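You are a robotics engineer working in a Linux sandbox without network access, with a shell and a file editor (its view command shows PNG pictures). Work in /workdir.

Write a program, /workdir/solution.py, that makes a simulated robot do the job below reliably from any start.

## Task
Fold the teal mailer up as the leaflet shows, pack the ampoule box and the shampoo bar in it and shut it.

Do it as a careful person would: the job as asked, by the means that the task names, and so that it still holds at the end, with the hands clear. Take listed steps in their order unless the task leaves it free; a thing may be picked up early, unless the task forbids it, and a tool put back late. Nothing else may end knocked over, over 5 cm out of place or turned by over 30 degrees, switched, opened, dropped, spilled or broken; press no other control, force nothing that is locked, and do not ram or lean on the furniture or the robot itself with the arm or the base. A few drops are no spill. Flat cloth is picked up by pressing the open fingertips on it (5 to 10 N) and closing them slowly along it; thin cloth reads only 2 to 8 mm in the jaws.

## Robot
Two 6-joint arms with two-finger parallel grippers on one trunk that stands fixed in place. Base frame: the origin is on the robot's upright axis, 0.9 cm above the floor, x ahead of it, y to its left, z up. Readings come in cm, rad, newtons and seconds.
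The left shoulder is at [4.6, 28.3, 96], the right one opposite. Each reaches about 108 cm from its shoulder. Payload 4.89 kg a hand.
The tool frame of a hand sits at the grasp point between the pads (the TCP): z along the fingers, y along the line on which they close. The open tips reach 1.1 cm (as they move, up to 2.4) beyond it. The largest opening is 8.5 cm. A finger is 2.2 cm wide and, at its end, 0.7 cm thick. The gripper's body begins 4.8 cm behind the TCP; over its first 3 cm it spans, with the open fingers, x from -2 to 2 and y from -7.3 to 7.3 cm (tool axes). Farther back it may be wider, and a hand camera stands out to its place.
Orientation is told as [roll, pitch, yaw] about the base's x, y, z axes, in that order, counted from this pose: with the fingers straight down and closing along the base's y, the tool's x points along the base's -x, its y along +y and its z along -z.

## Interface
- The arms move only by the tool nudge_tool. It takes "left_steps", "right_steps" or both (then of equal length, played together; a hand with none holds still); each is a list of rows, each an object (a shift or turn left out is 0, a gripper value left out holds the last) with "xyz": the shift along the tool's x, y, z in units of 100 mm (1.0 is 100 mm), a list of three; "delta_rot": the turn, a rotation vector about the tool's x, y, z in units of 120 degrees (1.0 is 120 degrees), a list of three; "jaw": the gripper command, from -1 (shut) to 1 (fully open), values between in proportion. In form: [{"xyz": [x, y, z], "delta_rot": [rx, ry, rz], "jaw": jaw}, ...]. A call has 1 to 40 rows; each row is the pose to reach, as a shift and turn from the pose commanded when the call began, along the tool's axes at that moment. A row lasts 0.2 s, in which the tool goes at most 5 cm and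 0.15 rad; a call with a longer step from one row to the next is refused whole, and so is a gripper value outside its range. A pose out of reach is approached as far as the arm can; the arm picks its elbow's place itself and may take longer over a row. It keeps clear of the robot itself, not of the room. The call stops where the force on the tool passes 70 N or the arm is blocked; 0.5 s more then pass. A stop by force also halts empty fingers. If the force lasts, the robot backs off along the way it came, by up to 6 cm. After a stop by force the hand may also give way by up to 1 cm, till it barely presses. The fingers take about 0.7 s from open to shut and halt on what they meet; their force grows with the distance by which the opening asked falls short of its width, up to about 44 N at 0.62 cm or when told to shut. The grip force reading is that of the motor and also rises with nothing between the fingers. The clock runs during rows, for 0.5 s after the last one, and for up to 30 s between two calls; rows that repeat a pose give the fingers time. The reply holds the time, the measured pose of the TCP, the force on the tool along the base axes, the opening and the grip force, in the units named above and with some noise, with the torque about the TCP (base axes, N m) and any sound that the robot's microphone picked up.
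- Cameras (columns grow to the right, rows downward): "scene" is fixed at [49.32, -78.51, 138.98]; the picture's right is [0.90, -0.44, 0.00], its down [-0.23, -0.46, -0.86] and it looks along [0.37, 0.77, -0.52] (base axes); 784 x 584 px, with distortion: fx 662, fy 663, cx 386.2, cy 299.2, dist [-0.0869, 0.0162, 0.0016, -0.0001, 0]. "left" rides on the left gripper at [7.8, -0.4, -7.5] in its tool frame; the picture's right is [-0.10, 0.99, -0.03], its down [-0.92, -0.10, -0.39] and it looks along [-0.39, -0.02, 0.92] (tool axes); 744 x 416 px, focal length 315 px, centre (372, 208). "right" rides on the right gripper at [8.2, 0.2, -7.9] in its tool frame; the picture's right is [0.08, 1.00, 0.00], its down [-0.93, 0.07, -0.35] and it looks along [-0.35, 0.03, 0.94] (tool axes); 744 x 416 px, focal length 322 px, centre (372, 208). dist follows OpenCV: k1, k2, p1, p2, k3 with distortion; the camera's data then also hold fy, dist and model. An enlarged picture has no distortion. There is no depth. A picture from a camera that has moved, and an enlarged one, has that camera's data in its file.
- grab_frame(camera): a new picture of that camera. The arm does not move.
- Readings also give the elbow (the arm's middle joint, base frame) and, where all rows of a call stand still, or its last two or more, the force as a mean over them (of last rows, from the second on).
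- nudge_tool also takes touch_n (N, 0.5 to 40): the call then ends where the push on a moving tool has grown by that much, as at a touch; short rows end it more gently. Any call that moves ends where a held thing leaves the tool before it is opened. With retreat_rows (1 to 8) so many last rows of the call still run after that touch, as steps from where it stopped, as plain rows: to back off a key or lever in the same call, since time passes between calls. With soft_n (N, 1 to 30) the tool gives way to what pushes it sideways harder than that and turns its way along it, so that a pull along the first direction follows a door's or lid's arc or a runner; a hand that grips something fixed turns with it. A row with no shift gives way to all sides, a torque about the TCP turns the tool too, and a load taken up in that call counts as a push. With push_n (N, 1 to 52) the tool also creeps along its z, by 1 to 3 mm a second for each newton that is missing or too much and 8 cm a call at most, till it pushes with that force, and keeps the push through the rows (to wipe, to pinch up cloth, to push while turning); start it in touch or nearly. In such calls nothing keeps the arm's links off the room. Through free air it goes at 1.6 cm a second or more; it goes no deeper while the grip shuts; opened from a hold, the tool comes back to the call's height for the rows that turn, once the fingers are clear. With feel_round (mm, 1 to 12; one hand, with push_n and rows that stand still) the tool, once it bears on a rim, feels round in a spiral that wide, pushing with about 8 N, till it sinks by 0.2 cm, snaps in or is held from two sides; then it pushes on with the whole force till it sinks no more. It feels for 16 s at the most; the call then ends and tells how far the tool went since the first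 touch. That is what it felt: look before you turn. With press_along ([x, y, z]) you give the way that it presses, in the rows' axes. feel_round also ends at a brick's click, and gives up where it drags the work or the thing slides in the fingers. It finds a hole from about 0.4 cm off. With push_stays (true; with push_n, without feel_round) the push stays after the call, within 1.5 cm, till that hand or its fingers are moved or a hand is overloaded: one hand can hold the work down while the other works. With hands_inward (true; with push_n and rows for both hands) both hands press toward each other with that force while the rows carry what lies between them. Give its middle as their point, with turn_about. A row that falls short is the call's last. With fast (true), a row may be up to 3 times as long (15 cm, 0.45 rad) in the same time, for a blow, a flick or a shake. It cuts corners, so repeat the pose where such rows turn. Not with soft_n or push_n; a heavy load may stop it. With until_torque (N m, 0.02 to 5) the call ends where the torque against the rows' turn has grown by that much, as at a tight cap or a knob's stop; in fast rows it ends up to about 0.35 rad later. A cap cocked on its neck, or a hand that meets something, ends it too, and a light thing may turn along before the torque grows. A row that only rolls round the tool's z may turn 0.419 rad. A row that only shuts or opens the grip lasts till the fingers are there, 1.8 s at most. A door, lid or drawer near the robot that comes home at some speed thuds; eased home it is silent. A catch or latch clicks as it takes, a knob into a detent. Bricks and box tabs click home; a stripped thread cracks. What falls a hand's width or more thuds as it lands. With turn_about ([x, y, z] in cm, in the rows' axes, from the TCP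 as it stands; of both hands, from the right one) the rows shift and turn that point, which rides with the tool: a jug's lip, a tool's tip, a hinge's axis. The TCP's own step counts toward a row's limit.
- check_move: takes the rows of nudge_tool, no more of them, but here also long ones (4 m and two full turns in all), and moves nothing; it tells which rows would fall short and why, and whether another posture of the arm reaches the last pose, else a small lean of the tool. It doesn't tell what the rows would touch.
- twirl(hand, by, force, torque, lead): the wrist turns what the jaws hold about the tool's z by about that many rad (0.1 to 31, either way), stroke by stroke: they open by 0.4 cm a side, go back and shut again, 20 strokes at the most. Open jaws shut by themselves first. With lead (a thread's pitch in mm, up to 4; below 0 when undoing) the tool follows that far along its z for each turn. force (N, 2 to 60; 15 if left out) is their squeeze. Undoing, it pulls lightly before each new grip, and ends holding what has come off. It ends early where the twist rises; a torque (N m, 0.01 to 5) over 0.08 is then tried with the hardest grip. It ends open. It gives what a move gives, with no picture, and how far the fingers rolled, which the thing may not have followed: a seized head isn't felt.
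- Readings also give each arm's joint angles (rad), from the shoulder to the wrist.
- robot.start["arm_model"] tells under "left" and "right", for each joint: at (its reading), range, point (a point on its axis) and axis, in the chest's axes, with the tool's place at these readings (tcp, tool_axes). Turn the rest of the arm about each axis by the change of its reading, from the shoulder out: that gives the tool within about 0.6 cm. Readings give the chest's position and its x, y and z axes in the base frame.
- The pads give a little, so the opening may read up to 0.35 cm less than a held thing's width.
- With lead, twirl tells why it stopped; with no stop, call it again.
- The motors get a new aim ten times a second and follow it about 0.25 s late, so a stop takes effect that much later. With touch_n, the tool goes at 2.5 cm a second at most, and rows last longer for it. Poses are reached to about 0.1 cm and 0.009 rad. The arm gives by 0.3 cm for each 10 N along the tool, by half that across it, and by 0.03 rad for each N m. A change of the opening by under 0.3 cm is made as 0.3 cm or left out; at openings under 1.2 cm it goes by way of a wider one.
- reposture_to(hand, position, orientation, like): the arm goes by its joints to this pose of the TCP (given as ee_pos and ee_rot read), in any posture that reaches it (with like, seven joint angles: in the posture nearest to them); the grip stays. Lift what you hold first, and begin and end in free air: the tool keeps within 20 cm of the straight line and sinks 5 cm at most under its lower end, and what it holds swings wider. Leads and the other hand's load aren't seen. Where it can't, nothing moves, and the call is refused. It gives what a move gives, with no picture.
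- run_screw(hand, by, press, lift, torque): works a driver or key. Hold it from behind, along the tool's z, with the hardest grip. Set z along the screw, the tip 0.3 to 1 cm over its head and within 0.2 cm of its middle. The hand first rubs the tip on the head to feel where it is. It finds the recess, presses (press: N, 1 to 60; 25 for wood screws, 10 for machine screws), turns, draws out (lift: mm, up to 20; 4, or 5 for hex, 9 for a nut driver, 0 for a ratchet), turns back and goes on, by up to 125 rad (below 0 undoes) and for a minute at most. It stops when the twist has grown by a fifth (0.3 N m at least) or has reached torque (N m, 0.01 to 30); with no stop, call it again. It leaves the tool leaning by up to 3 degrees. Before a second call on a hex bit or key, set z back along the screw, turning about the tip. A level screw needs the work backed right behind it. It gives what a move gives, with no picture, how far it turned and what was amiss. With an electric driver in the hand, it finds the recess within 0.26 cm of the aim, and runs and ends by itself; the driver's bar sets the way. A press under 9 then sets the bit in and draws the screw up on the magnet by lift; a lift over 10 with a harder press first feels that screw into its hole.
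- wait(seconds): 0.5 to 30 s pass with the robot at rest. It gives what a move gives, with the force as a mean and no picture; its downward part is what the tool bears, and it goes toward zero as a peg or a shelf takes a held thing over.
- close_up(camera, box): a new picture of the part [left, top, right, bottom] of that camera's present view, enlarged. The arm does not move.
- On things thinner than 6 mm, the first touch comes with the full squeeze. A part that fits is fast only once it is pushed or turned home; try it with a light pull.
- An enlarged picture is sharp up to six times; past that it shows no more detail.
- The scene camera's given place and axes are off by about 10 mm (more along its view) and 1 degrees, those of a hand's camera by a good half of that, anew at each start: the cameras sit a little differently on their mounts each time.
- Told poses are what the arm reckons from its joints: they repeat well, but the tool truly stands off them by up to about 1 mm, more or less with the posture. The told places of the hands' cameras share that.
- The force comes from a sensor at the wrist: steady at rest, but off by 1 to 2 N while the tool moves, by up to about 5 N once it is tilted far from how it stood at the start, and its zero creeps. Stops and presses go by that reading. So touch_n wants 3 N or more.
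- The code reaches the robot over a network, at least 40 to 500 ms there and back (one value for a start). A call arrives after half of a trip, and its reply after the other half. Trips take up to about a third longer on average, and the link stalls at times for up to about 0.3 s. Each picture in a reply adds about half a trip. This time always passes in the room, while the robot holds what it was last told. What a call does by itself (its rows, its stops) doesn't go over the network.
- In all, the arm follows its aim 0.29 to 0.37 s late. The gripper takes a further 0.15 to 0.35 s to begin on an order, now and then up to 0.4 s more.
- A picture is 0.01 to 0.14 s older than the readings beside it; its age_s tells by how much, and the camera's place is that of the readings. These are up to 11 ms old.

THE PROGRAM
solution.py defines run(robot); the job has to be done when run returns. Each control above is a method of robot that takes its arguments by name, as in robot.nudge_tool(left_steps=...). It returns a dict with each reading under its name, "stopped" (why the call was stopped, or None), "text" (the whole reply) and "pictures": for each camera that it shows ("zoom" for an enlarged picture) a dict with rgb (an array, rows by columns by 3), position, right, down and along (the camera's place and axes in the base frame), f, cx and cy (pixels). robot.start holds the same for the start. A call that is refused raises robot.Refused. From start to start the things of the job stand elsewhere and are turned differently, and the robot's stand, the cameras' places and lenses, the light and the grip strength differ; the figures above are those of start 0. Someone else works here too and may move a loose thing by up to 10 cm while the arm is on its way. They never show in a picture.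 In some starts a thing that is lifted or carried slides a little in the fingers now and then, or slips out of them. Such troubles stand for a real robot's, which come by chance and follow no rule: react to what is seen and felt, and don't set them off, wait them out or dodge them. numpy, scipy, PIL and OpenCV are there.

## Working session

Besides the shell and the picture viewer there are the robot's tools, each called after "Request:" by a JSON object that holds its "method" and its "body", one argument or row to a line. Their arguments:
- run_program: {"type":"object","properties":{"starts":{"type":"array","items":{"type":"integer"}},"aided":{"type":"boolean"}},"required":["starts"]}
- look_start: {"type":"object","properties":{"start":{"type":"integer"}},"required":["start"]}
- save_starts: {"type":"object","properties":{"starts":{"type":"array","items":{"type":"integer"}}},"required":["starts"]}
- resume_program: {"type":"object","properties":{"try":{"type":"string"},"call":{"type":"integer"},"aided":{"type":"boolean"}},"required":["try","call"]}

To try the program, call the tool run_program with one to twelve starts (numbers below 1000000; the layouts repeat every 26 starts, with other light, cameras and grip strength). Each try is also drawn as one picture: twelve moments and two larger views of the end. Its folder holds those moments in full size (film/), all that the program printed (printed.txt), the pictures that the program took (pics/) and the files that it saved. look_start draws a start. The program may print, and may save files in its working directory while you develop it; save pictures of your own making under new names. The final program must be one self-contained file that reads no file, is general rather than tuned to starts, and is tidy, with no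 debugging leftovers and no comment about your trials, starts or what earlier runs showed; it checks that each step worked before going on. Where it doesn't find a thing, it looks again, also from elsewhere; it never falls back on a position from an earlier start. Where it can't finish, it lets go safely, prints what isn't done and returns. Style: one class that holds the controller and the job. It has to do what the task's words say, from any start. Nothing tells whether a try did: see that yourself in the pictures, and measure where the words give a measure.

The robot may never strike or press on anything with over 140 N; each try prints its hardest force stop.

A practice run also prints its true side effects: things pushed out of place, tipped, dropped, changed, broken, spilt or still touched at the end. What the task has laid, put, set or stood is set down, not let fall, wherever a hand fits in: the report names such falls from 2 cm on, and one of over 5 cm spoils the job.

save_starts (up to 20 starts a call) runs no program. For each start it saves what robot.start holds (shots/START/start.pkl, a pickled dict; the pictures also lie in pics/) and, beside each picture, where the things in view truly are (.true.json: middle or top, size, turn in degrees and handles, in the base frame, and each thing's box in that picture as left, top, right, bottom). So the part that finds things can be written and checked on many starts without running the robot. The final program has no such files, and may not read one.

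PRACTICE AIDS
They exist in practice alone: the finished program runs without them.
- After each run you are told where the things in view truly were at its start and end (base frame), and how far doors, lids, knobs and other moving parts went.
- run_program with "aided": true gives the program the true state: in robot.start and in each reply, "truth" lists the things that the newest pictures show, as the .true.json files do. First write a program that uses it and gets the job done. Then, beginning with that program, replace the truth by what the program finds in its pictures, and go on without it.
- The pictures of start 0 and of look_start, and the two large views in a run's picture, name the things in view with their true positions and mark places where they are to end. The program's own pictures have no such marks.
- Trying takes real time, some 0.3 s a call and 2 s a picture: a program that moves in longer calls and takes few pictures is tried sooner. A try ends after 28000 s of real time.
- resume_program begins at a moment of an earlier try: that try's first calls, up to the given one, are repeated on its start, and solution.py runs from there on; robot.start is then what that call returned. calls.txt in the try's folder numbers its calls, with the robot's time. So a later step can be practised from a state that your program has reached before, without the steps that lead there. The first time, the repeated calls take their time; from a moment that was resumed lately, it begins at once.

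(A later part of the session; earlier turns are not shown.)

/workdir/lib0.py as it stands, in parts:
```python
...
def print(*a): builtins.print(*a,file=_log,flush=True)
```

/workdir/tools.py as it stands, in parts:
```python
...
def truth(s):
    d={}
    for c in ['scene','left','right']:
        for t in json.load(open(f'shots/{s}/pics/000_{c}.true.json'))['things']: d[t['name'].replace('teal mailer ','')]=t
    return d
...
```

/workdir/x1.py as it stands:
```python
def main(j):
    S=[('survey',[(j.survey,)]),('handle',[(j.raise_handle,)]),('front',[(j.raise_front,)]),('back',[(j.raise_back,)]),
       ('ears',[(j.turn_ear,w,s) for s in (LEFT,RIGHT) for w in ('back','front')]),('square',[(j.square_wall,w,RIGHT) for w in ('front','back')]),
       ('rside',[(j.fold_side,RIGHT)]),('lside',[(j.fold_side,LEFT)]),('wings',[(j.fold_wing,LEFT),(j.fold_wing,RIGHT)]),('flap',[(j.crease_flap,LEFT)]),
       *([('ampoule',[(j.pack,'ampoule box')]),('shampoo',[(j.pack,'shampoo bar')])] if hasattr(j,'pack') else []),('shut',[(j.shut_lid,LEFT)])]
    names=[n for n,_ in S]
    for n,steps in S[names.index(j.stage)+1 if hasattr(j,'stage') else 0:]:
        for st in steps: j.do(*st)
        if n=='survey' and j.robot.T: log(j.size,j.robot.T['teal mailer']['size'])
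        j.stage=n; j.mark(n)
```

```bash
cd /workdir && cat src/e_walls.py src/f_sides.py src/g_lid.py
```

```text
    # ------------------------------------------------------------ holding and moving the mailer

    def bear_on(self, side, goal, opening):
        """Press a hand's finger tips down on the mailer and leave them there."""
        if self.pressing == side and distance(self.tool(side), self.base @ goal) < 1.5:
            return
        self.step_back(-side)
        self.approach(side, pose(2 * Z) @ goal, opening)
        self.work(side, pose(0.3 * Z) @ goal, step=0.6)
        self.follow(side, [], rest=10, push_n=35, push_stays=True, press_along=(-goal[2, :3]).tolist())
        self.pressing = side
        self.look(-side)
        if self.read(side, "force")[2] < 15 or distance(self.tool(side), self.base @ goal) > 1.5:
            raise RuntimeError(f"the {HAND[side]} hand doesn't hold the mailer down")

    def pinch(self, side, before, hold, opening):
        """Take a panel between the fingers."""
        self.approach(side, before, opening)
        self.work(side, before, hold, step=1.5)
        if not 0.1 < self.grip(side, 0.0) < 0.7:
            raise RuntimeError("the card isn't between the fingers")

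    def handles(self):
        """The grips from above by which the mailer can be slid."""
        length, width, height = self.size
        if self.folds.get("front", 0) > 60:
            return [(side, self.panel("front") @ tip_pose(np.array([3.4 - width / 2 - height, 3.0 * side, 0]), tool_axes(X, side * Y)))
                    for side in HAND]
        tip = np.array([width / 2 + 3.0, length / 2 + 1.6, 0])
        return [(LEFT, self.panel(HANDLE) @ tip_pose(tip, tool_axes(0.35 * X - Y, -X)))]

    def arrange(self, needs, inside=(), outside=()):
        """Slide the mailer, if need be, to the nearest free place that suits the next step.

        There each hand reaches the poses that it `needs`; the points `inside` lie on the bench
        and those `outside` beyond its edge.
        """
        card, clutter = self.card_points()[::2], cKDTree(self.clutter)
        inside, outside = np.vstack([(-4, 0, 0), (0, 5, 0), (0, -5, 0), *inside]), np.reshape(outside, (-1, 3))
        hands = np.vstack([hand_points(t, 4.0)[::5] for poses in needs.values() for t in poses])

        def free(base, points, room):
            return np.isinf(clutter.query(apply(base, points), distance_upper_bound=room)[0]).all()

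        def suits(base, spare):
            return ((self.depth(apply(base, inside)) > spare / 2).all() and (self.depth(apply(base, outside)) < -spare / 2).all()
                    and all(self.reaches(side, base @ np.array(poses), 1 + spare) for side, poses in needs.items())
                    and free(base, card, 1 + spare) and free(base, hands, 1 + spare))

        if suits(self.base, 0.0):
            return
        room = min(1.5, clutter.query(apply(self.base, card))[0].min() - 0.3)
        shifts = np.mgrid[-22:16, -40:40:2, -70:71:5].reshape(3, -1).T
        effort = np.linalg.norm(shifts * (1, 1, 0.3), axis=1)
        for number in np.argsort(np.r_[effort, effort + 8]):
            (x, y, angle), spare = shifts[number % len(shifts)], 4.0 if number < len(shifts) else 1.5
            goal = pose(self.bench[:3, :3] @ (x, y, 0)) @ self.base @ level_pose(0, 0, 0, angle)
            if suits(goal, spare):
                way = np.array([blend(self.base, goal, share) for share in np.linspace(0, 1, 9)])
                for side, hold in self.handles():
                    if self.reaches(side, [*way @ hold, *way @ backed(hold, 7)]) and all(free(base, card, room) for base in way):
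                        self.note("carry %d %d %d" % (x, y, angle))
                        return self.carry(side, hold, goal)
        raise RuntimeError("there is no free place on the bench to work on the mailer")

    def carry(self, side, hold, goal):
        self.step_back(-side)
        self.pinch(side, backed(hold, 7), hold, 3.0)
        start, self.base = self.base, goal
        if side * (goal - start)[1, 3] < 0:
            self.step_back(-side)
        self.move(side, *[pose(0.1 * Z) @ blend(start, goal, share) @ hold for share in np.linspace(0, 1, 9)], goal @ hold,
                  step=1.5, swing=5)
        self.grip(side, 3.0)
        self.work(side, backed(hold, 7))
        self.step_back(side)
        self.look(side)

    def prepare(self, side, poses, hold, opening, inside=(), outside=()):
        """Put the mailer where this hand can take the poses, and hold it down with the other one."""
        tips = [apply(hold, (0, way * (opening / 2 + 1), TIP)) - 1.5 * side * Y for way in (-1, 1)]
        self.arrange({side: poses, -side: [hold, pose(6 * Z) @ hold]}, [*tips, *inside], outside)
        self.bear_on(-side, hold, opening)

    def strip_hold(self, side):
        """The pose and the opening for holding the mailer by a flat side strip."""
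        length, _, height = self.size
        return holding_pose(0, side * (length / 2 + height - 1.2), side * Y, 35, 6.5), 6.5

    def box_hold(self, side):
        """The pose and the opening for holding it by a finished side wall's rim, or else by its bottom."""
        length, _, height = self.size
        if self.folds.get(("outer", side), 0) < 80:
            return holding_pose(-0.4, side * (length / 2 - 3.6), side * Y, 8, 0.0), 0.0
        axes = leaning(side * Y, 30)
        return tip_pose((-1.7, side * (length / 2 + 0.1), height + 0.1) + 0.45 * axes[:, 0], axes, 4.0), 4.0

    # ------------------------------------------------------------ lifting flat panels

    def edge_pose(self, name, edge):
        """The shut finger tips on the bench, a little outside an edge of the flat card."""
        outward = self.panels[name][2]
        return tip_pose(edge + outward * (PAD_HALF_WIDTH + 0.8) - CARD / 2 * Z, leaning(outward, 0))

    def lift_edge(self, side, name, edge, radius, force, angle):
        """Press the fingers' flank against a flat panel's edge and lift it by friction."""
        outward, beside = self.panels[name][2], self.edge_pose(name, edge)
        self.travel(side, self.base @ pose(2 * Z) @ beside, opening=0.0)
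        self.work(side, pose(0.4 * Z) @ beside, step=0.8)
        self.touch(side, -0.7 * Z)
        self.move(side, self.shifted(side, 0.06 * Z))
        if not self.touch(side, -1.8 * outward):
            raise RuntimeError("the card's edge wasn't felt")
        self.note("edge %s" % ((np.linalg.inv(self.base) @ self.aim[side] - beside)[:3, 3] + 0.8 * outward).round(2))
        self.move(side, self.shifted(side, -outward * force / 40), step=0.3)
        self.follow(side, [], rest=4, push_n=force, press_along=[-1, 0, 0])
        arc = [self.shifted(side, radius * (sind(a) * Z + (cosd(a) - 1) * outward)) for a in sweep(0, angle, 3)]
        self.follow(side, arc, push_n=force, press_along=[-1, 0, 0])
        self.note("lifted")

    def flank_pose(self, name, edge, folds, overlap, lean, floor=0.05):
        """The shut fingers' flank under the edge of a panel that stands at these folds."""
        way, place = self.panels[name][2], self.panel(name, folds)
        rim, normal = apply(place, edge - CARD / 2 * Z), place[:3, 2]
        for lean in sweep(lean, 0, 2):
            axes = leaning(way, lean)
            corner = rim + overlap * (axes[:, 2] if axes[:, 2] @ normal < 0 else -place[:3, :3] @ way)
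            if corner[2] - 2 * PAD_HALF_WIDTH * sind(lean) > floor:
                break
        return tip_pose(corner + axes[:, 0] * PAD_HALF_WIDTH, axes)

    def push_through(self, side, entry, path, seconds, back):
        """Push along a path, stay at its end while the crease gives, and return over the last `back` poses."""
        self.travel(side, self.base @ entry[0], opening=0.0)
        self.work(side, *entry, *path, step=1.5)
        self.wait(seconds)
        self.note("pushed")
        self.work(side, *path[:-back - 1:-1], step=2.5)

    # ------------------------------------------------------------ the front and back walls

    def raise_handle(self, attempt):
        """Bend up the left back ear, as a handle for the flat blank and for the back wall."""
        length, width, _ = self.size
        edge = np.array([width / 2 + 2.4, length / 2 - 0.28 + 0.45 * width, 0])
        homeward = self.homeward(RIGHT, self.base[:3, 3]) @ self.base[:3, :3]
        holds = [holding_pose(x, 3 - length / 2, homeward, lean, 6.0) for x, lean in ((1.5, 25), (0, 35), (-2, 43))]
        self.bear_on(RIGHT, next((hold for hold in holds if self.reaches(RIGHT, [self.base @ hold], 2)), holds[-1]), 6.0)
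        if self.folds.get(HANDLE, 0) < 12:
            self.lift_edge(LEFT, HANDLE, edge, 0.45 * width, 12 + 3 * attempt, 55)
            self.move(LEFT, self.shifted(LEFT, 4 * Y + 2 * Z))
            self.look(LEFT, {HANDLE: 25})
        if self.folds[HANDLE] > 12:
            path = [self.flank_pose(HANDLE, edge, {HANDLE: fold}, np.interp(fold, (12, 40), (0.6, 1.2)), np.interp(fold, (60, 130), (30, 10)))
                    for fold in sweep(self.folds[HANDLE] - 2, 118 + 8 * attempt, 6)]
            self.push_through(LEFT, [pose(2 * Y + 3 * Z) @ path[0], pose(1.5 * Y) @ path[0]], path, 1.5, 12)
            self.move(LEFT, self.shifted(LEFT, 3 * Y + 2 * Z))
            self.step_back(LEFT)
            self.look(LEFT, {HANDLE: 62})
        return self.folds[HANDLE] > 45

    def raise_front(self, attempt):
        """Let the front wall overhang the bench, and push it up from below and far over."""
        length, width, height = self.size
        edge, start = np.array([-width / 2 - height, 2.2 - length / 2, 0]), self.folds.get("front", 0)
        path = [self.flank_pose("front", edge, {"front": fold}, 1.2, np.interp(fold, (30, 130), (40, 10)), -np.inf)
                for fold in sweep(start - 3, 149 + 3 * attempt, 6)]
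        self.prepare(LEFT, path[::5], holding_pose(width / 2 - 1.4, 1.6 - length / 2, -Y, 38, 0.0), 0.0,
                     outside=[edge + 1.5 * X + y * Y for y in (-1, 1) if start < 30])
        self.push_through(LEFT, [pose(3 * Z - 3 * X) @ path[0], pose(-2 * X) @ path[0]], path, 8, 13)
        self.step_back(LEFT)
        self.step_back(RIGHT)
        self.look(LEFT, {"front": 86, ("front ear", LEFT): -8, ("front ear", RIGHT): -8})
        return 78 < self.folds["front"] < 100

    def raise_back(self, attempt):
        """Take the handle with a slanting grip that keeps clear of the lid's wing, and turn the back wall far over."""
        length, width, height = self.size
        start, ear, end = self.folds.get("back", 0), self.folds[HANDLE], 148 + 3 * attempt
        hold = tip_pose(np.array([width / 2 + 2.3, length / 2 - 0.33 + min(height - 5.1, 0.45 * width - 2.9), 0]), tool_axes(-X - Y, Y - X))

        def steered(*angles):
            return [self.panel(HANDLE, {"back": fold, HANDLE: np.interp(fold, (30, 90, 130, 152), (ear, 0, 0, -21))}) @ hold
                    for fold in sweep(*angles, 5)]

        before, release = self.panel(HANDLE) @ pose(5.5 * Y) @ hold, backed(steered(87, 87)[0], 8)
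        self.arrange({LEFT: [before, *steered(start, end)[::3], release]}, inside=[(-width / 2, 3, 0)])
        self.step_back(RIGHT)
        self.pinch(LEFT, before, self.panel(HANDLE) @ hold, 2.0)
        self.work(LEFT, *steered(start, end))
        self.wait(8)
        self.note("over")
        self.work(LEFT, *steered(end, 87))
        self.folds.update({"back": 84, HANDLE: 0, ("back ear", RIGHT): 0, "lid": 0, "flap": 0})
        self.grip(LEFT, 4.0)
        self.work(LEFT, release)
        self.step_back(LEFT)
        self.look(LEFT, {"back": 84, HANDLE: 0, ("back ear", RIGHT): 0})
        return 70 < self.folds["back"] < 100

    # ------------------------------------------------------------ the ears

    def ear_push_pose(self, wall, side, fold, gap=0.0):
        length, width, _ = self.size
        end = -1 if wall == "front" else 1
        run, normal = np.array([-end * sind(fold), side * cosd(fold), 0]), np.array([end * cosd(fold), side * sind(fold), 0])
        if wall == "front":
            lever, axes = 0.45 * width - 1.7, tool_axes(-Z - 0.55 * side * Y - 0.12 * normal, -X)
        else:
            lever, axes = 0.45 * width - 1.2, leaning(normal if fold > 90 else side * Y, np.interp(fold, (90, 155), (40, 20)))
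        point = (end * width / 2, side * (length / 2 - 0.33), 1.3) + lever * run
        return pushing_pose(point + normal * (CARD / 2 + gap), normal, axes)

    def turn_ear(self, wall, side, attempt):
        """Push an ear almost flat against its wall, so that it springs back to a right angle."""
        ear = wall + " ear", side
        first = self.ear_push_pose(wall, side, self.folds[ear], 1.2)
        path = [self.ear_push_pose(wall, side, fold) for fold in sweep(self.folds[ear], 162 + 3 * attempt, 8)]
        entry = [pose(8 * Z + 5 * side * Y) @ first, pose(2 * side * Y) @ first, first]
        self.prepare(side, entry + path[::-4], *self.strip_hold(-side))
        self.push_through(side, entry, path, 5, 10)
        self.move(side, self.shifted(side, 4 * side * Y), self.shifted(side, 8 * side * Y + 6 * Z))
        self.look(side, {ear: 90, wall: self.folds[wall]})
        return self.folds[ear] > 78

    def square_wall(self, wall, side, attempt):
        """Push a wall that leans outward a little past upright."""
        length, width, height = self.size
        if self.folds[wall] > 85:
            return True
        if wall == "front":
            name, spot, axes = wall, (2.2 - width / 2 - height, side * (length / 2 - 1.6)), tool_axes(0.45 * X - 0.84 * side * Y - Z, -X)
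        else:
            name, spot, axes = ("wing", side), (1.1 * width + height, side * (length / 2 + height - 3.6)), leaning(side * Y, 55)
        places = [self.panel(name, {wall: fold}) for fold in sweep(self.folds[wall] - 13, 95 + 2 * attempt, 5)]
        path = [pushing_pose(apply(place, (*spot, -CARD / 2)), -place[:3, 2], axes) for place in places]
        beside = pose(6 * side * Y + 2 * Z) @ path[0]
        self.prepare(side, [beside, path[0], path[-1]], *self.strip_hold(-side))
        self.push_through(side, [beside], path, 3, len(path))
        self.work(side, beside)
        self.look(side, {wall: 85})
        return self.folds[wall] > 82 - 2 * attempt

    # ------------------------------------------------------------ the side walls

    def strip_edge(self, side):
        length, _, height = self.size
        return np.array([-0.4, side * (length / 2 + 2 * height + 0.44), 0])

    def roll_pose(self, side, outer, top, inner, inside, outside):
        """The pose and opening that put one finger tip on the inner wall and one on the outer, so far from their rim."""
        length, _, height = self.size
        folds = strip_folds(side, outer, top, inner)
        on_inner = apply(self.panel(("inner", side), folds), (-0.5, side * (length / 2 + height + 0.68 + inside), -CARD / 2))
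        on_outer = apply(self.panel(("outer", side), folds), (-0.5, side * (length / 2 + height - outside), -CARD / 2))
        chord = on_outer - on_inner
        opening = np.linalg.norm(chord)
        axes = turn(X, -side * min(50, np.degrees(np.arctan2(-chord[2], side * chord[1])))) @ tool_axes(0.1 * X - Z, -X)
        return tip_pose(on_inner + side * axes[:, 1] * opening / 2, axes, opening), opening

    def seat_pose(self, side, gap, rise=0.0, lean=0.0):
        """The fingers astride the double wall, pitched so that the palm's edge is just over its rim."""
        length, _, height = self.size
        tip = np.array([2.0, side * (length / 2 + CARD / 2 - gap / 2), height - 4.6 + rise])
        return tip_pose(tip, turn(X, -side * lean) @ tool_axes(0.53 * X - Z, -X))

    def raise_side(self, side, force):
        """Lift a side strip by its edge and push its outer wall up against the ears."""
        inner, edge = ("inner", side), self.strip_edge(side)
        stages = [(2, 60, 0.4, 10), (12, 58, 1.4, 25), (35, 52, 2.0, 25), (60, 48, 2.4, 22), (92, 45, 2.6, 15)]
        path = [self.flank_pose(inner, edge, strip_folds(side, outer, roll / 2, roll / 2), overlap, lean)
                for outer, roll, overlap, lean in between(stages, 3)]
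        if apply(self.panel(inner), edge)[2] < 2:
            self.lift_edge(side, inner, edge, self.size[2], force, 58)
        else:
            path[0] = self.flank_pose(inner, edge, {}, 1.2, 30)
            self.travel(side, self.base @ pose(2 * side * Y) @ path[0], opening=0.0)
        self.work(side, *path, step=1.2, rest=10)
        self.note("raised")
        self.work(side, *path[:5:-1], pose(3 * side * Y + Z) @ path[5])
        self.look(side, strip_folds(side, 48, 15, 10))

    def roll_side(self, side):
        """Roll the inner wall over the ears, between the open finger tips."""
        stages = [(25, 15, 10, 4.0, 2.0), (50, 30, 20, 3.8, 2.0), (75, 50, 25, 3.6, 2.0), (91, 62, 28, 3.2, 2.2),
                  (91, 80, 40, 3.0, 2.8), (90, 85, 65, 4.6, 4.4)]
        curled = (self.folds["top", side] + self.folds["inner", side]) / 2 - 5
        for number, stage in enumerate(np.maximum(between(stages, 2), (0, curled, curled, 0, 0))):
            goal, opening = self.roll_pose(side, *stage)
            if number == 0:
                self.travel(side, self.base @ goal, opening=opening)
            else:
                self.work(side, goal, opening=opening, step=0.8, rest=1)
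        self.note("rolled")

    def seat_side(self, side):
        """Pinch the double wall together and press its rim with the palm; True if the tabs click."""
        clicked = False
        for opening, rise, lean in ((3.2, 0, -2), (2.2, 0, 0), (1.3, 0.1, 5), (0, 0.2, 9), (0, 0.3, 12), (0, 0.2, 5), (0, 0, 0)):
            goal = self.seat_pose(side, max(self.opening(side) - 0.5, opening, 0.95), rise, lean)
            self.work(side, goal, opening=opening, step=0.5, swing=3, rest=4)
            clicked |= "click" in self.reading["text"]
        self.note("pinched %.2f" % self.opening(side))
        if self.opening(side) < 1.5:
            self.follow(side, [], rest=20, push_n=48, press_along=(-goal[2, :3]).tolist())
            clicked |= "click" in self.reading["text"]
        self.note("seated %s %s" % (clicked, apply(np.linalg.inv(self.base) @ self.tool(side), TIP * Z).round(2)))
        self.move(side, self.shifted(side, 0.8 * Z), step=0.4, opening=3.0 if clicked else 6.0, rest=3)
        self.move(side, backed(self.aim[side], 8))
        return clicked

    def fold_side(self, side, attempt):
        """Stand a side's outer wall up, roll the inner wall over and lock its tabs in the bottom."""
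        outer, seat = ("outer", side), self.seat_pose(side, 1.0)
        poses = [self.edge_pose(outer, self.strip_edge(side)), self.roll_pose(side, 25, 15, 10, 4.0, 2.0)[0],
                 self.roll_pose(side, 90, 85, 65, 4.6, 4.4)[0], seat, backed(seat, 8)]
        self.prepare(side, poses, *self.box_hold(-side), inside=[(-3, side * self.size[0] / 2, 0)])
        if self.folds.get(outer, 0) < 30:
            self.raise_side(side, 13 + 2 * attempt)
        if self.folds[outer] < 30:
            return False
        self.roll_side(side)
        folds = strip_folds(side, 90, 90, 90) if self.seat_side(side) else strip_folds(side, 52, 50, 50)
        self.folds.update(folds)
        self.step_back(side)
        self.look(side, {name: folds.get(name, self.folds[name]) for name in (outer, "front", "back")})
        return self.folds[outer] > 84

    # ------------------------------------------------------------ the lid

    def footprint(self):
        length, width, _ = self.size
        return [(x * (width / 2 + 1.2), y * (length / 2 + 1.2), 0) for x in (-1, 1) for y in (-1, 1)]

    def wing_push_pose(self, side, fold, gap=0.0):
        length, width, height = self.size
        place = self.panel(("wing", side), {("wing", side): fold})
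        point = apply(place, (1.07 * width + height, side * (length / 2 + height - 3.4), -CARD / 2 - gap))
        swing = turn(Z, side * np.interp(fold, (0, 60, 165), (-20, 10, 60)))
        return pushing_pose(point, -place[:3, 2], swing @ tool_axes(-Z - side * Y, -X))

    def fold_wing(self, side, attempt):
        """Push a wing almost flat on the lid, so that it springs back to a right angle."""
        wing = "wing", side
        start = self.folds.get(wing, 0)
        first = self.wing_push_pose(side, start, 1.5)
        path = [self.wing_push_pose(side, fold) for fold in sweep(start, 168 + 4 * attempt, 8)]
        self.prepare(side, [first, *path[::-4]], *self.box_hold(-side), inside=self.footprint())
        self.push_through(side, [backed(first, 4), first], path, 5, 13)
        self.move(side, backed(self.aim[side], 3))
        self.folds[wing] = 90
        self.step_back(side)
        self.look(side, {wing: 90, "lid": self.folds["lid"]})
        return self.folds[wing] > 83

    def crease_flap(self, side, attempt):
        """Take the flap from above and bend it forward while the lid leans back, out of the packing's way."""
        _, width, height = self.size
        hold = tip_pose(np.array([1.5 * width + 2 * height - 4.2, side * 1.5, 0]), tool_axes(-X, side * Y))
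        stages = [(self.folds["lid"], self.folds["flap"]), (-30, 62), (-60 - 5 * attempt, 125), (-31, 72)]
        path = [self.panel("flap", {"lid": lid, "flap": flap}) @ hold for lid, flap in between(stages, 8)]
        before, release = backed(path[0], 6), backed(path[-1], 6)
        self.prepare(side, [before, *path[::4], release], *self.box_hold(-side), inside=self.footprint())
        self.pinch(side, before, path[0], 4.0)
        self.work(side, *path[:17], step=1.5, swing=5)
        self.wait(5)
        self.note("bent")
        self.work(side, *path[17:], step=1.5, swing=5)
        self.folds.update(lid=-31, flap=72)
        self.grip(side, 3.0)
        self.work(side, release)
        self.step_back(side)
        self.look(side, {"lid": -31, "flap": 72})
        return self.folds["flap"] > 55 and self.folds["lid"] < -22

    def wedge_pose(self, side, lid, flap, on_lid, tilt, opening=None):
        """The pose and opening that put one finger tip on the lid and, unless the opening is given, the other on the flap."""
        _, width, height = self.size
        lid, flap = (self.panel(name, {"lid": lid, "flap": flap}) for name in ("lid", "flap"))
        crease = np.array([1.5 * width + height - 0.35, side * 2.5, -CARD / 2])
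        back, across = apply(lid, crease - on_lid * X), turn(Y, -tilt) @ -X
        depth = (back - apply(flap, crease)) @ flap[:3, 2]
        opening = opening or depth / max(-across @ flap[:3, 2], depth / FULL_OPENING)
        return tip_pose(back + across * opening / 2, tool_axes(np.cross(across, Y), side * Y), opening), opening

    def shut_lid(self, side, attempt):
        """Swing the lid down with one finger while the other steers the flap inside the front wall, and press it home."""
        swing = [(min(self.folds["lid"] - 10, 30), 60, 1.2, -12), (44, 45, 1.5, -12), (45, 52, 1.8, -12), (45, 80, 2.8, -5),
                 (46, 105, 3.8, 2), (48, 120, 4.2, 8), (60, 116, 4.2, 15), (66, 105, 4.2, 16)]
        press = [(68, 12, 5.3), (70, 8, 6.0), (74, 4, 6.5), (80, 0, 6.5), (87, 0, 6.5)]
        stages = [self.wedge_pose(side, *stage) for stage in [*between(swing[:2], 4)[:-1], *between(swing[1:], 2)]]
        stages += [self.wedge_pose(side, lid, 90, 3.8, tilt, opening) for lid, tilt, opening in press]
        self.prepare(side, [goal for goal, _ in stages[::3]], *self.box_hold(-side), inside=self.footprint())
        self.travel(side, self.base @ backed(stages[0][0], 3), opening=stages[0][1])
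        for goal, opening in stages:
            self.work(side, goal, opening=opening, step=0.8, swing=4, rest=1)
            self.note("wedge")
            if self.read(side, "force")[2] > 25:
                break
        else:
            self.follow(side, [], rest=25, push_n=14 + 4 * attempt)
        self.note("pressed")
        self.move(side, backed(self.aim[side], 5), step=0.5)
        self.folds.update(lid=90, flap=90)
        self.step_back(side)
        self.step_back(-side)
        self.wait(4)
        self.look(side, {"lid": 90})
        return self.folds["lid"] + self.folds["back"] > 176 and self.folds["flap"] > 80
```

```bash
cd /workdir && cat offl.py tools.py sm; cat old/v1/x8.py | head -80
```

```text
import numpy as np, pickle, glob
src=''.join(open(p).read() for p in sorted(glob.glob('src/?_*.py')))
src=src.replace("    return joints if inside.all() else None","    global LASTQ; LASTQ=joints\n    return joints if inside.all() else None")
exec(src)
import tools
class FR:
    def __init__(s,n): s.start=tools.start(n)
def job(n):
    j=MailerJob(FR(n)); T=tools.truth(n); m=T['teal mailer']
    j.size=np.array([m['size'][0],m['size'][1],m['size'][1]*.62]); j.panels=blank_panels(*j.size)
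    j.base=pose(m['centre'],turn(Z,m['yaw']+90)); return j
def marked(run,name,n=4):
    j=job(n); st=pickle.load(open(glob.glob(f'runs/{run:03d}_*')[0]+f'/mark_{name}.pkl','rb')); st.pop('chain',None)
    j.__dict__.update(st); j.panels=blank_panels(*j.size); return j
def gaps(j,t,opening=0,folds=None,lim=1.0):
    po=panel_poses(j.panels,j.base,{**j.folds,**(folds or {})}); o={}
    for n,p in j.panels.items():
        g=hand_gap(t,opening,apply(po[n],panel_points(p[3],.3))).min()-CARD/2
        if g<lim: o[n]=round(g,1)
    g=np.mgrid[-25:25:.7,-25:25:.7].reshape(2,-1).T+t[:2,3]; g=np.c_[g,np.full(len(g),j.base[2,3]-CARD/2)]
    g=hand_gap(t,opening,g).min()
    if g<lim: o['table']=round(g,1)
    return {k:float(v) for k,v in o.items()}

def draw(j,views,path='view/m.png',cols=3,w=620):
    ims=[]
    for v in views:
        im=(255*(v.rgb/255)**.7).astype(np.uint8); im[v.hidden>0,0]=110; im=im[...,::-1].copy()
        po=panel_poses(j.panels,j.base,j.folds)
        for n,p in j.panels.items():
            q=ahead_of(v,apply(po[n],p[3]))
            if len(q): cv2.polylines(im,[np.int32(project(v,q)*16)],True,(0,255,255),1,cv2.LINE_AA,4)
        for m in getattr(j,'matches',[]):
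            if m.view is v:
                for p in m.pixels: cv2.circle(im,tuple(np.int32(p*16)),20,(0,0,255),-1,cv2.LINE_AA,4)
        ims.append(cv2.resize(im,(w,int(w*im.shape[0]/im.shape[1])),interpolation=cv2.INTER_AREA))
    rows=[]
    for i in range(0,len(ims),cols):
        h=max(m.shape[0] for m in ims[i:i+cols]); r=np.hstack([np.pad(m,((0,h-m.shape[0]),(0,0),(0,0))) for m in ims[i:i+cols]]); rows.append(np.pad(r,((0,0),(0,w*cols-r.shape[1]),(0,0))))
    cv2.imwrite(path,np.vstack(rows))
def heading(B): return np.degrees(np.arctan2(B[1,0],B[0,0]))

def looks(d):
    out=[]; f=open(d+'/looks.pkl','rb')
    pics=[p for p in sorted(glob.glob(d+'/pics/*.png'),key=lambda p:int(p.split('/')[-1].split('_')[0])) if not p.endswith('zoom.png') and not p.split('/')[-1].startswith('000_')]
    try:
        while 1: out.append(pickle.load(f))
    except EOFError: pass
    for l,p in zip(out,pics): l['path']=p
    return out
def rundir(r): return glob.glob(f'runs/{r:03d}_*')[0] if isinstance(r,int) else 'runs/'+r
def setstate(j,st):
    j.__dict__.update({k:v for k,v in st.items() if k!='_T'}); j.panels=blank_panels(*j.size)
def replay(d,mark=None):
    d=rundir(d); j=MailerJob(FR(4))
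    if mark: st=pickle.load(open(d+f'/mark_{mark}.pkl','rb')); setstate(j,st); j.T=st['_T']
    return j,looks(d)
def asview(j,l):
    j.reading=l['reading']; return j.view(l['camera'],{**l['picture'],'rgb':tools.loadpic(l['path'])['rgb']})
class Got(Exception): pass
def needs_of(j,step,*a):
    def f(needs,inside=(),outside=()): raise Got(needs,inside,outside)
    j.arrange=f
    try: step(*a,0)
    except Got as g: return g.args
    finally: del j.arrange
import numpy as np, cv2, json, pickle, glob
from PIL import Image
def loadpic(path):
    c=json.load(open(path.replace('.png','.json'))); c['rgb']=np.array(Image.open(path).convert('RGB')); return c
def project(c,P):
    d=np.asarray(P,float)-np.array(c['position']); z=d@np.array(c['along'])
    x=d@np.array(c['right'])/z; y=d@np.array(c['down'])/z
    if c.get('dist') is not None:
        k1,k2,p1,p2,k3=c['dist']; r2=x*x+y*y; g=1+k1*r2+k2*r2**2+k3*r2**3
        x,y=x*g+2*p1*x*y+p2*(r2+2*x*x), y*g+p1*(r2+2*y*y)+2*p2*x*y
    return np.stack([c['cx']+c['f']*x,c['cy']+c.get('fy',c['f'])*y],-1)
def rectify(c,o,th,xr=(-20,35),yr=(-30,30),s=20):
    X=np.array([np.cos(th),np.sin(th),0]);Y=np.array([-np.sin(th),np.cos(th),0])
    xs=np.arange(xr[1],xr[0],-1/s); ys=np.arange(yr[1],yr[0],-1/s)
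    P=np.array(o)+xs[:,None,None]*X+ys[None,:,None]*Y
    uv=(project(c,P)-.5).astype(np.float32)
    return cv2.remap(c['rgb'],uv[...,0],uv[...,1],cv2.INTER_LINEAR)
def truth(s):
    d={}
    for c in ['scene','left','right']:
        for t in json.load(open(f'shots/{s}/pics/000_{c}.true.json'))['things']: d[t['name'].replace('teal mailer ','')]=t
    return d
def start(s): return pickle.load(open(f'shots/{s}/start.pkl','rb'))
def lastrun(): return sorted(glob.glob('runs/*'))[-1]
#!/bin/bash
# short log: drop good looks, marks, wedges
cd /workdir; for d in $(ls -d runs/$1*); do echo "## $d"; grep -v -E "look (0\.[789]|1\.0). (0\.[5-9]|1\.0|0.4[6-9])|MARK| wedge " $d/log.txt | sed -E 's/ #[0-9]+//; s/,-?0\.0[0-9](,-?[0-9.]+\))/\1/; s/0\././g; s/ +/ /g' | cut -c1-${2:-150}; done
def run(robot):
    j=Dev(robot,STATE); Dev.locate=Dev.cheat; j.cheat(); L,W,H=j.size
    j.step_back(LEFT); j.step_back(RIGHT); s=RIGHT
    for name,tilt in (('ampoule box',-10),('shampoo bar',0)):
        t=j.robot.T[name]; l,w,h=t['size']; R=turn(Z,t['yaw']); c=np.array(t['centre'])
        hold=tip_pose((h/2-1.15)*Z,turn(Y,tilt)@tool_axes(-Z,-X),w); g=pose(c,R)@hold
        def nt(x):
            t=j.robot.T[name]; log(x,j.reading['time'],j.read(s,'force'),j.read(s,'opening'),j.read(s,'grasp_force'),apply(np.linalg.inv(j.base),t['centre']).round(2),t['yaw'],t['tilt'],j.robot.T['teal mailer']['centre'],j.robot.T['teal mailer']['tilt'])
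        j.travel(s,pose(4*Z)@g,opening=w+2); j.move(s,g,step=1); nt('at')
        for o in np.arange(w+.3,w-1,-.32):
            j.grip(s,o); nt('grip %.2f'%o)
            if j.read(s,'grasp_force')>10: break
        j.loaded=s; j.move(s,pose(6*Z)@g); j.reading=j.robot.wait(seconds=1); nt('lifted')
        p=j.base@pose((0,0,h/2+CARD/2),turn(Z,90))@hold
        j.travel(s,pose(9*Z)@p); nt('above'); j.robot.grab_frame(camera='right'); j.move(s,pose(3*Z)@p); nt('in')
        log(j.touch(s,-Z,3.2,3)); nt('touch'); j.robot.grab_frame(camera='left'); j.robot.grab_frame(camera='right'); j.mark(name[0]+'down')
        j.loaded=None; j.grip(s,w+.4); nt('open'); j.move(s,j.shifted(s,9*Z),step=1); nt('out')
    j.step_back(RIGHT); j.cheat(); j.mark('packed')
```

```bash
cd /workdir && ./sm 043_start25 170 | tail -48; ls runs | tail; ls runs/043_start25 runs/043_start25/film
```

```text
314 carry -1 -8 -40 R[-6,4,33]o6.8 | e(.05,-.02,-.1)
374 pushed L[-4,-3,34]o6.8 | e(-.01,-.02,-.3) back=74(72) Rbe=158(-9)
380 == turn_ear('back', -1) 0 True L[-4,-3,34]o6.8 R[-3,3,1]o.0 | e(-.08,-.00,-.5)
398 pushed L[-4,-3,34]o6.8 | e(-.08,-.00,-.5) front=79(79) back=74(74) Rfe=157
403 look .71 .32 L[-4,-2,34]o6.8 R[-3,2,0]o.0 | e(-.09,-.01,-.5) Lbe=94(94) Rfe=92(97)
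403 look .73 .33 L[-4,-2,34]o6.8 R[-3,2,0]o.0 | e(-.09,-.03,-.5) Lfe=93(93) Lbe=94(91) Rbe=93(96)
403 == turn_ear('front', -1) 0 True L[-4,-2,34]o6.8 R[-3,2,0]o.0 | e(-.09,-.01,-.5) Lbe=94(94)
414 pushed L[-4,-3,34]o6.8 R[-3,2,0]o.0 | e(-.09,-.01,-.5) front=92(78)
417 look .73 .33 L[-4,-2,33]o6.8 | e(-.11,-.05,-.7) front=86(86)
417 look .74 .33 L[-4,-2,33]o6.8 | e(-.11,-.05,-.7) Rfe=92(108) Rbe=93(98)
417 == square_wall('front', -1) 0 True L[-4,-2,33]o6.8 | e(-.11,-.05,-.7) Rfe=92(97) Rbe=93(96)
430 pushed L[-4,-2,33]o6.8 R[-4,3,2]o.0 | e(-.11,-.05,-.7) lid=2(1) flap=0(-3) Rw=5
434 == square_wall('back', -1) 0 True L[-4,-2,33]o6.8 R[-4,3,1]o.0 | e(-.11,-.05,-.4)
436 carry 4 0 10 L[-4,-2,33]o6.8 R[-4,3,1]o.0 | e(-.11,-.05,-.4)
445 look .74 .29 | e(-.06,-.06,-.3) Lbe=94(95)
445 look .76 .29 | e(-.06,-.01,-.3) Lfe=93(95) Rfe=92(94)
481 edge [ .17 .08 -.39] L[-9,-3,33]o.0 | e(-.07,-.00,.3)
489 lifted L[-5,2,34]o.0 | e(-.12,-.22,.3) Rt=26 Ri=31
496 raised L[-5,2,34]o.0 | e(-.12,-.22,.3) Ro=86 Rt=28 Ri=28
521 rolled L[-4,2,34]o.0 | e(-.03,-.07,.2) Rbe=90(96) Ro=89 Rt=91 Ri=59
537 pinched .96 L[-4,-2,36]o.0 R[-3,0,4]o1.0 | e(-.08,.12,.2) Rt=79 Ri=102
 NOTE 542.1 ['heard: click, click']
542 seated True [ 1.93 -9.68 .63] L[-1,-1,35]o.0 R[-5,-10,48]o.9 | e(-.08,.12,.2) front=88(87) back=88(84) Rt=89 Ri=91
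551 look .75 .42 L[-4,-2,36]o.0 | e(-.15,.19,-.2) front=88(92) back=88(88) Ro=90(87) Rt=94(90)
551 == fold_side(-1,) 0 True L[-4,-2,36]o.0 | e(-.19,.07,-.6)
553 carry 3 0 5 L[-4,-3,36]o.0 | e(-.19,.07,-.6)
577 look .83 .32 | e(-.00,-.00,.5) front=91(91) back=88(88)
598 edge [ .1 -.22 -.03] R[-8,-3,34]o4.2 | e(-.01,.09,-.5) Lbe=94(92)
606 lifted L[0,4,1]o.0 R[-8,-3,34]o4.2 | e(-.01,.09,-.5) Lt=15 Li=43
612 raised R[-8,-3,34]o4.2 | e(-.01,.09,-.5) Lo=78 Li=56
638 rolled R[-6,-2,34]o4.2 | e(-.08,.04,-.5) Lfe=90 Lbe=90 Lo=90 Lt=14 Li=135
656 pinched 1.20 L[2,5,6]o1.2 R[-5,-4,-6]o4.1 | e(.02,.06,-1.47,.5) tilt7 Lt=60 Li=119
661 seated False [2.05 9.69 .83] L[-4,2,47]o1.4 R[-1,-3,-6]o4.1 | e(-.08,.04,-1.27,-.5) tilt8 Lt=65 Li=115
 NOTE 663.4 ['heard: click, click']
671 == fold_side(1,) 0 True R[-3,2,1]o3.9 | e(-.05,-.04,-.3)
672 carry -1 -6 15 R[-2,3,1]o3.9 | e(-.05,-.04,-.3)
719 pushed R[-5,-1,33]o4.2 | e(.02,.01,-.7) lid=-5(3) Lw=152 Rw=-2
728 == fold_wing(1,) 0 True R[-5,-1,34]o4.2 | e(.02,.05,-.5)
728 carry 2 0 -20 R[-5,-1,34]o4.2 | e(.02,.05,-.5)
738 look .77 .40 | e(-.09,-.02,-.3) front=91(89) Lo=90(96) Lw=89(90)
738 look .73 .35 | e(-.09,-.04,-.3) front=91(88) back=89(91) lid=-1(-4) Lfe=90(85) Lo=90(99) Lt=93(32)
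779 pushed L[-2,3,34]o4.2 | e(-.21,.14,-.2) lid=-5(1) Rw=153
790 == fold_wing(-1,) 0 True | e(.03,.19,.2)
824 bent L[-1,-2,3]o.3 R[-5,0,34]o4.2 | e(-.13,.04,.6) back=87(89) lid=-56(-1) flap=123
832 == crease_flap(1,) 0 True R[-6,-1,34]o4.2 | e(-.03,.11,.2)
878 pressed L[5,-1,14]o6.8 R[-5,0,34]o4.2 | e(-.02,.01,.2) lid=91 flap=88
892 look .78 .42 |~ e(.00,.22,.1) lid=91(92) Lo=90(98)
892 == shut_lid(1,) 0 True |~ e(.02,.20,.1)
041_start25
041_start5
041_start9
042_start16
042_start2
042_start25
042_start4
043_start16
043_start25
043_start9
runs/043_start25:
calls.txt
film
film.png
log.txt
looks.pkl
mark_back.pkl
mark_ears.pkl
mark_flap.pkl
mark_front.pkl
mark_handle.pkl
mark_lside.pkl
mark_rside.pkl
mark_shut.pkl
mark_square.pkl
mark_survey.pkl
mark_wings.pkl
pics
printed.txt
solution.py

runs/043_start25/film:
00_0s.png
01_84s.png
02_176s.png
03_314s.png
04_403s.png
05_498s.png
06_616s.png
07_680s.png
08_728s.png
09_761s.png
10_808s.png
11_894s.png
```

```bash
cd /workdir; cat dry.py; cat t_map.py; cat mont.py
```

```text
"""kinematic dry run from a survey mark: python3 dry.py dir..."""
from offl import *
import sys,time,traceback
class Dry(MailerJob):
    def __init__(s,d,mark='survey'):
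        setstate(s,pickle.load(open(rundir(d)+f'/mark_{mark}.pkl','rb'))); s.op={1:0.,-1:8.5}; s.reading={'text':'click'}; s.msgs=[]; s.rows=0; s.stage=mark
    def tool(s,side): return s.aim[side]
    def opening(s,side): return s.op[side]
    def read(s,side,n): return np.array([0,0,20.])
    def grip(s,side,o): s.op[side]=o; return max(o,.3)
    def wait(s,t): pass
    def mark(s,n): pass
    def look(s,side,bent=None): s.folds.update(bent or {})
    def touch(s,side,shift,force=0): s.aim[side]=s.shifted(side,shift*.45); return True
    def note(s,t,p=0):
        if t.startswith(('carry','travel')): s.msgs.append(t)
    def follow(s,side,poses,step=3,swing=8,opening=None,**o):
        if s.pressing==side: s.pressing=None
        if opening is not None: s.op[side]=opening
        for t in poses:
            q0,q=arm_inverse(s.chain[side],s.aim[side]),arm_inverse(s.chain[side],t)
            m='UNREACH' if q is None else 'JUMP' if q0 is not None and np.abs(q-q0).max()>1.5 else None
            if m:
                m+=':'+[f.name for f in traceback.extract_stack() if f.name not in('follow','move','work')][-1]
                if m not in s.msgs[-1:]: s.msgs.append(m)
            s.aim[side]=t
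        return True
    def do(s,step,*a):
        n=len(s.msgs); t=time.time()
        try: step(*a,0)
        finally:
            if len(s.msgs)>n or sys.exc_info()[0]: s.msgs.insert(n,f'\n   {step.__name__}{a if a else ""} {time.time()-t:.0f}s')
exec(open('x1.py').read())
if __name__=='__main__':
  for d in sys.argv[1:]:
    j=Dry(d)
    if d[:3] in('041','042'):
        k,L=replay(d,'survey'); views=[asview(k,l) for l in L[3:12]]; k.learn_wood(views); k.map_bench(views); j.bench,j.clutter=k.bench,k.clutter; j.pressing=None
    try: main(j)
    except RuntimeError as e: j.msgs.append('EXC '+str(e)+' '+'<'.join(f.name for f in traceback.extract_tb(e.__traceback__)[:1:-1]))
    print(d,' | '.join(j.msgs),flush=True)
from offl import *
import sys,time
ims=[]
def mapim(j):
    im=np.zeros((90,140,3),np.uint8); im[:]=(60,60,60)
    for p in j.clutter:
        r,c=int(125-p[0]),int(90-p[1]); h=p[2]-j.bench[2,3]
        if 0<=r<90 and 0<=c<140: im[r,c]=cv2.applyColorMap(np.uint8([[min(255,h*17)]]),cv2.COLORMAP_JET)[0,0]
    im=cv2.resize(im,None,fx=4,fy=4,interpolation=cv2.INTER_NEAREST)
    f=lambda P:np.int32(np.c_[90-P[:,1],125-P[:,0]]*4)
    for n,p in j.panels.items(): cv2.polylines(im,[f(apply(j.base@j.panel(n),p[3]))],True,(255,255,255))
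    cv2.polylines(im,[f(apply(j.bench,[(0,-90,0),(0,120,0)]))],False,(0,255,255))
    return im
if __name__=='__main__':
  for s in (2,5,9,10,16,25):
    j,L=replay(f'041_start{s}','survey'); views=[asview(j,l) for l in L]
    t=time.time(); j.learn_wood(views); j.map_bench(views); print(s,time.time()-t,len(j.clutter),j.bench[:3,3].round(1),heading(j.bench),np.round(j.bench_place(),1))
    ims.append(mapim(j))
  cv2.imwrite('view/m.png',np.vstack([np.hstack(ims[:3]),np.hstack(ims[3:])]))
import sys
from PIL import Image, ImageDraw
def mont(out,files,cols=3,w=600):
    ims=[Image.open(f).convert('RGB') for f in files]
    ims=[i.resize((w,int(i.height*w/i.width)),Image.LANCZOS) for i in ims]
    rows=[ims[i:i+cols] for i in range(0,len(ims),cols)]
    W=Image.new('RGB',(w*cols,sum(max(i.height for i in r) for r in rows)))
    y=0;k=0
    for r in rows:
        for j,i in enumerate(r):
            W.paste(i,(j*w,y)); ImageDraw.Draw(W).text((j*w+4,y+4),files[k].split('/')[-1],fill=(255,255,0));k+=1
        y+=max(i.height for i in r)
    W.save(out)
if __name__=='__main__':
    mont('view/m.png',sys.argv[3:],int(sys.argv[1]),int(sys.argv[2]))
```

```bash
cd /workdir && for s in 16 9; do ./sm 043_start$s 170 | grep -E "^\[|rolled|pinched|seated|NOTE|fold_side|raised|pressed"; done; python3 - <<'E'
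import json
print(json.dumps(json.load(open('shots/4/pics/000_scene.true.json')))[:200])
import tools
T=tools.truth(4)
for k,v in T.items():
    if 'wall' not in k and 'ear' not in k: print(k,{a:b for a,b in v.items() if a!='name'})
E
```

```text
[19.72290054 11.8469217 6.99381254] [19.6, 11.8, .3]
524 raised L[-7,3,35]o.0 | e(-.05,-.02,-.3) Ro=82 Ri=50
552 rolled L[-6,2,34]o.0 | e(.03,.02,-.2) Rfe=90(92) Rbe=89(82) Ro=89 Rt=21 Ri=128
569 pinched .93 L[-5,1,33]o.0 | e(.03,.12,-.2) Rt=59 Ri=120
 NOTE 574.3 ['heard: click, click']
574 seated True [ 2.01 -9.54 1.24] L[-2,0,35]o.0 R[-6,-5,49]o1.0 | e(.03,.12,-.2) back=88(85) Rt=88 Ri=92
584 == fold_side(-1,) 0 True L[-4,0,35]o.0 | e(.01,-.00,.1)
628 raised R[-6,-4,34]o4.2 | e(-.07,.07,.0) Lo=85 Li=45
656 rolled L[-2,2,2]o3.2 R[-5,-3,33]o4.2 | e(-.03,-.06,.0) Lbe=90(94) Lo=89 Lt=31 Li=119
673 pinched .93 L[0,4,7]o.9 R[-5,-4,35]o4.2 | e(-.03,-.06,.0) Lt=59 Li=121
 NOTE 677.9 ['heard: click, click']
678 seated True [2.08 9.54 1.25] L[-1,5,47]o1.0 R[-5,-4,34]o4.2 | e(-.03,-.06,.0) Lfe=90(91) Lt=86 Li=94
688 == fold_side(1,) 0 True R[-7,-5,34]o4.2 | e(.02,.05,.0)
861 pressed L[5,1,14]o6.8 R[-4,-3,34]o4.2 | e(.04,.04,-.0) lid=91 flap=88
[17.15477023 1.91656209 7.3467016 ] [17.1, 1.9, .3]
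456 raised L[-8,1,35]o.0 | e(-.11,-.09,.3) Ro=80 Rt=12 Ri=55
483 rolled L[-5,1,35]o.0 | e(-.05,.00,.3) Rbe=90(92) Ro=90(40) Rt=11 Ri=138
500 pinched .91 L[-5,0,34]o.0 R[0,-2,4]o.9 | e(-.14,.01,.3) Rfe=90(92) Rt=59 Ri=121
 NOTE 504.7 ['heard: click, click']
505 seated True [ 2.14 -8.26 1.73] L[-1,0,33]o.0 R[-4,-8,47]o.9 | e(-.14,.01,.3) back=88(85) Rt=84 Ri=96
514 == fold_side(-1,) 0 True L[-2,-1,33]o.0 | e(-.05,.01,-.4)
556 raised R[-4,-4,33]o4.1 | e(-.07,.06,-.3) Lo=84 Lt=11 Li=50
582 rolled R[-3,-4,35]o4.2 | e(-.05,-.09,-.3) Lfe=90(92) Lbe=90(93) Lo=90 Lt=16 Li=132
599 pinched .91 L[-1,3,5]o.9 R[-3,-4,34]o4.2 | e(-.15,-.09,-.3) Lt=59 Li=120
 NOTE 603.4 ['heard: click, click']
603 seated True [2.09 8.29 1.58] L[-8,5,49]o.9 R[-2,-4,32]o4.2 | e(-.15,-.09,-.3) Lt=89 Li=92
613 == fold_side(1,) 0 True R[-5,-5,35]o4.2 | e(.02,.05,-.6)
789 pressed L[4,1,14]o6.8 R[-4,-4,33]o4.2 | e(-.05,-.09,-.3) lid=92 flap=88
{"time_s": 0.0, "things": [{"name": "teal mailer", "centre": [74.2, 13.7, 78.0], "size": [18.2, 10.8, 0.3], "yaw": -92.0, "tilt": 0, "foot_top_z": [77.8, 78.1], "box": [219, 276, 302, 360]}, {"name": 
teal mailer {'centre': [74.2, 13.7, 78.0], 'size': [18.2, 10.8, 0.3], 'yaw': -92.0, 'tilt': 0, 'foot_top_z': [77.8, 78.1], 'box': [535, 268, 669, 334]}
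ampoule box {'centre': [93.2, -12.1, 79.6], 'size': [11.3, 4.3, 2.0], 'yaw': -48.0, 'tilt': 0, 'foot_top_z': [78.6, 80.6], 'box': [393, 359, 459, 408]}
inside {'top': [74.6, 13.6, 78.1], 'size': [13.8, 8.1], 'yaw': -92.0}
shampoo bar {'centre': [78.0, -14.4, 79.6], 'size': [8.7, 4.7, 2.1], 'yaw': -22.0, 'tilt': 0, 'foot_top_z': [78.6, 80.7], 'box': [397, 289, 450, 345]}
left lid wing {'centre': [91.9, 23.3, 78.0], 'handles': [[93.0, 25.8, 78.0]], 'moves': 'turns', 'axis': [1.0, -0.04, 0.0], 'pivot': [91.7, 20.9, 78.0], 'now': 0.0, 'shut_open': [90.0, 0.0], 'box': [599, 363, 636, 399]}
lid {'centre': [91.5, 12.9, 78.0], 'moves': 'turns', 'axis': [-0.04, -1.0, 0.0], 'pivot': [86.3, 13.1, 78.0], 'now': -0.0, 'shut_open': [90.0, 0.0], 'box': [574, 358, 616, 394]}
```

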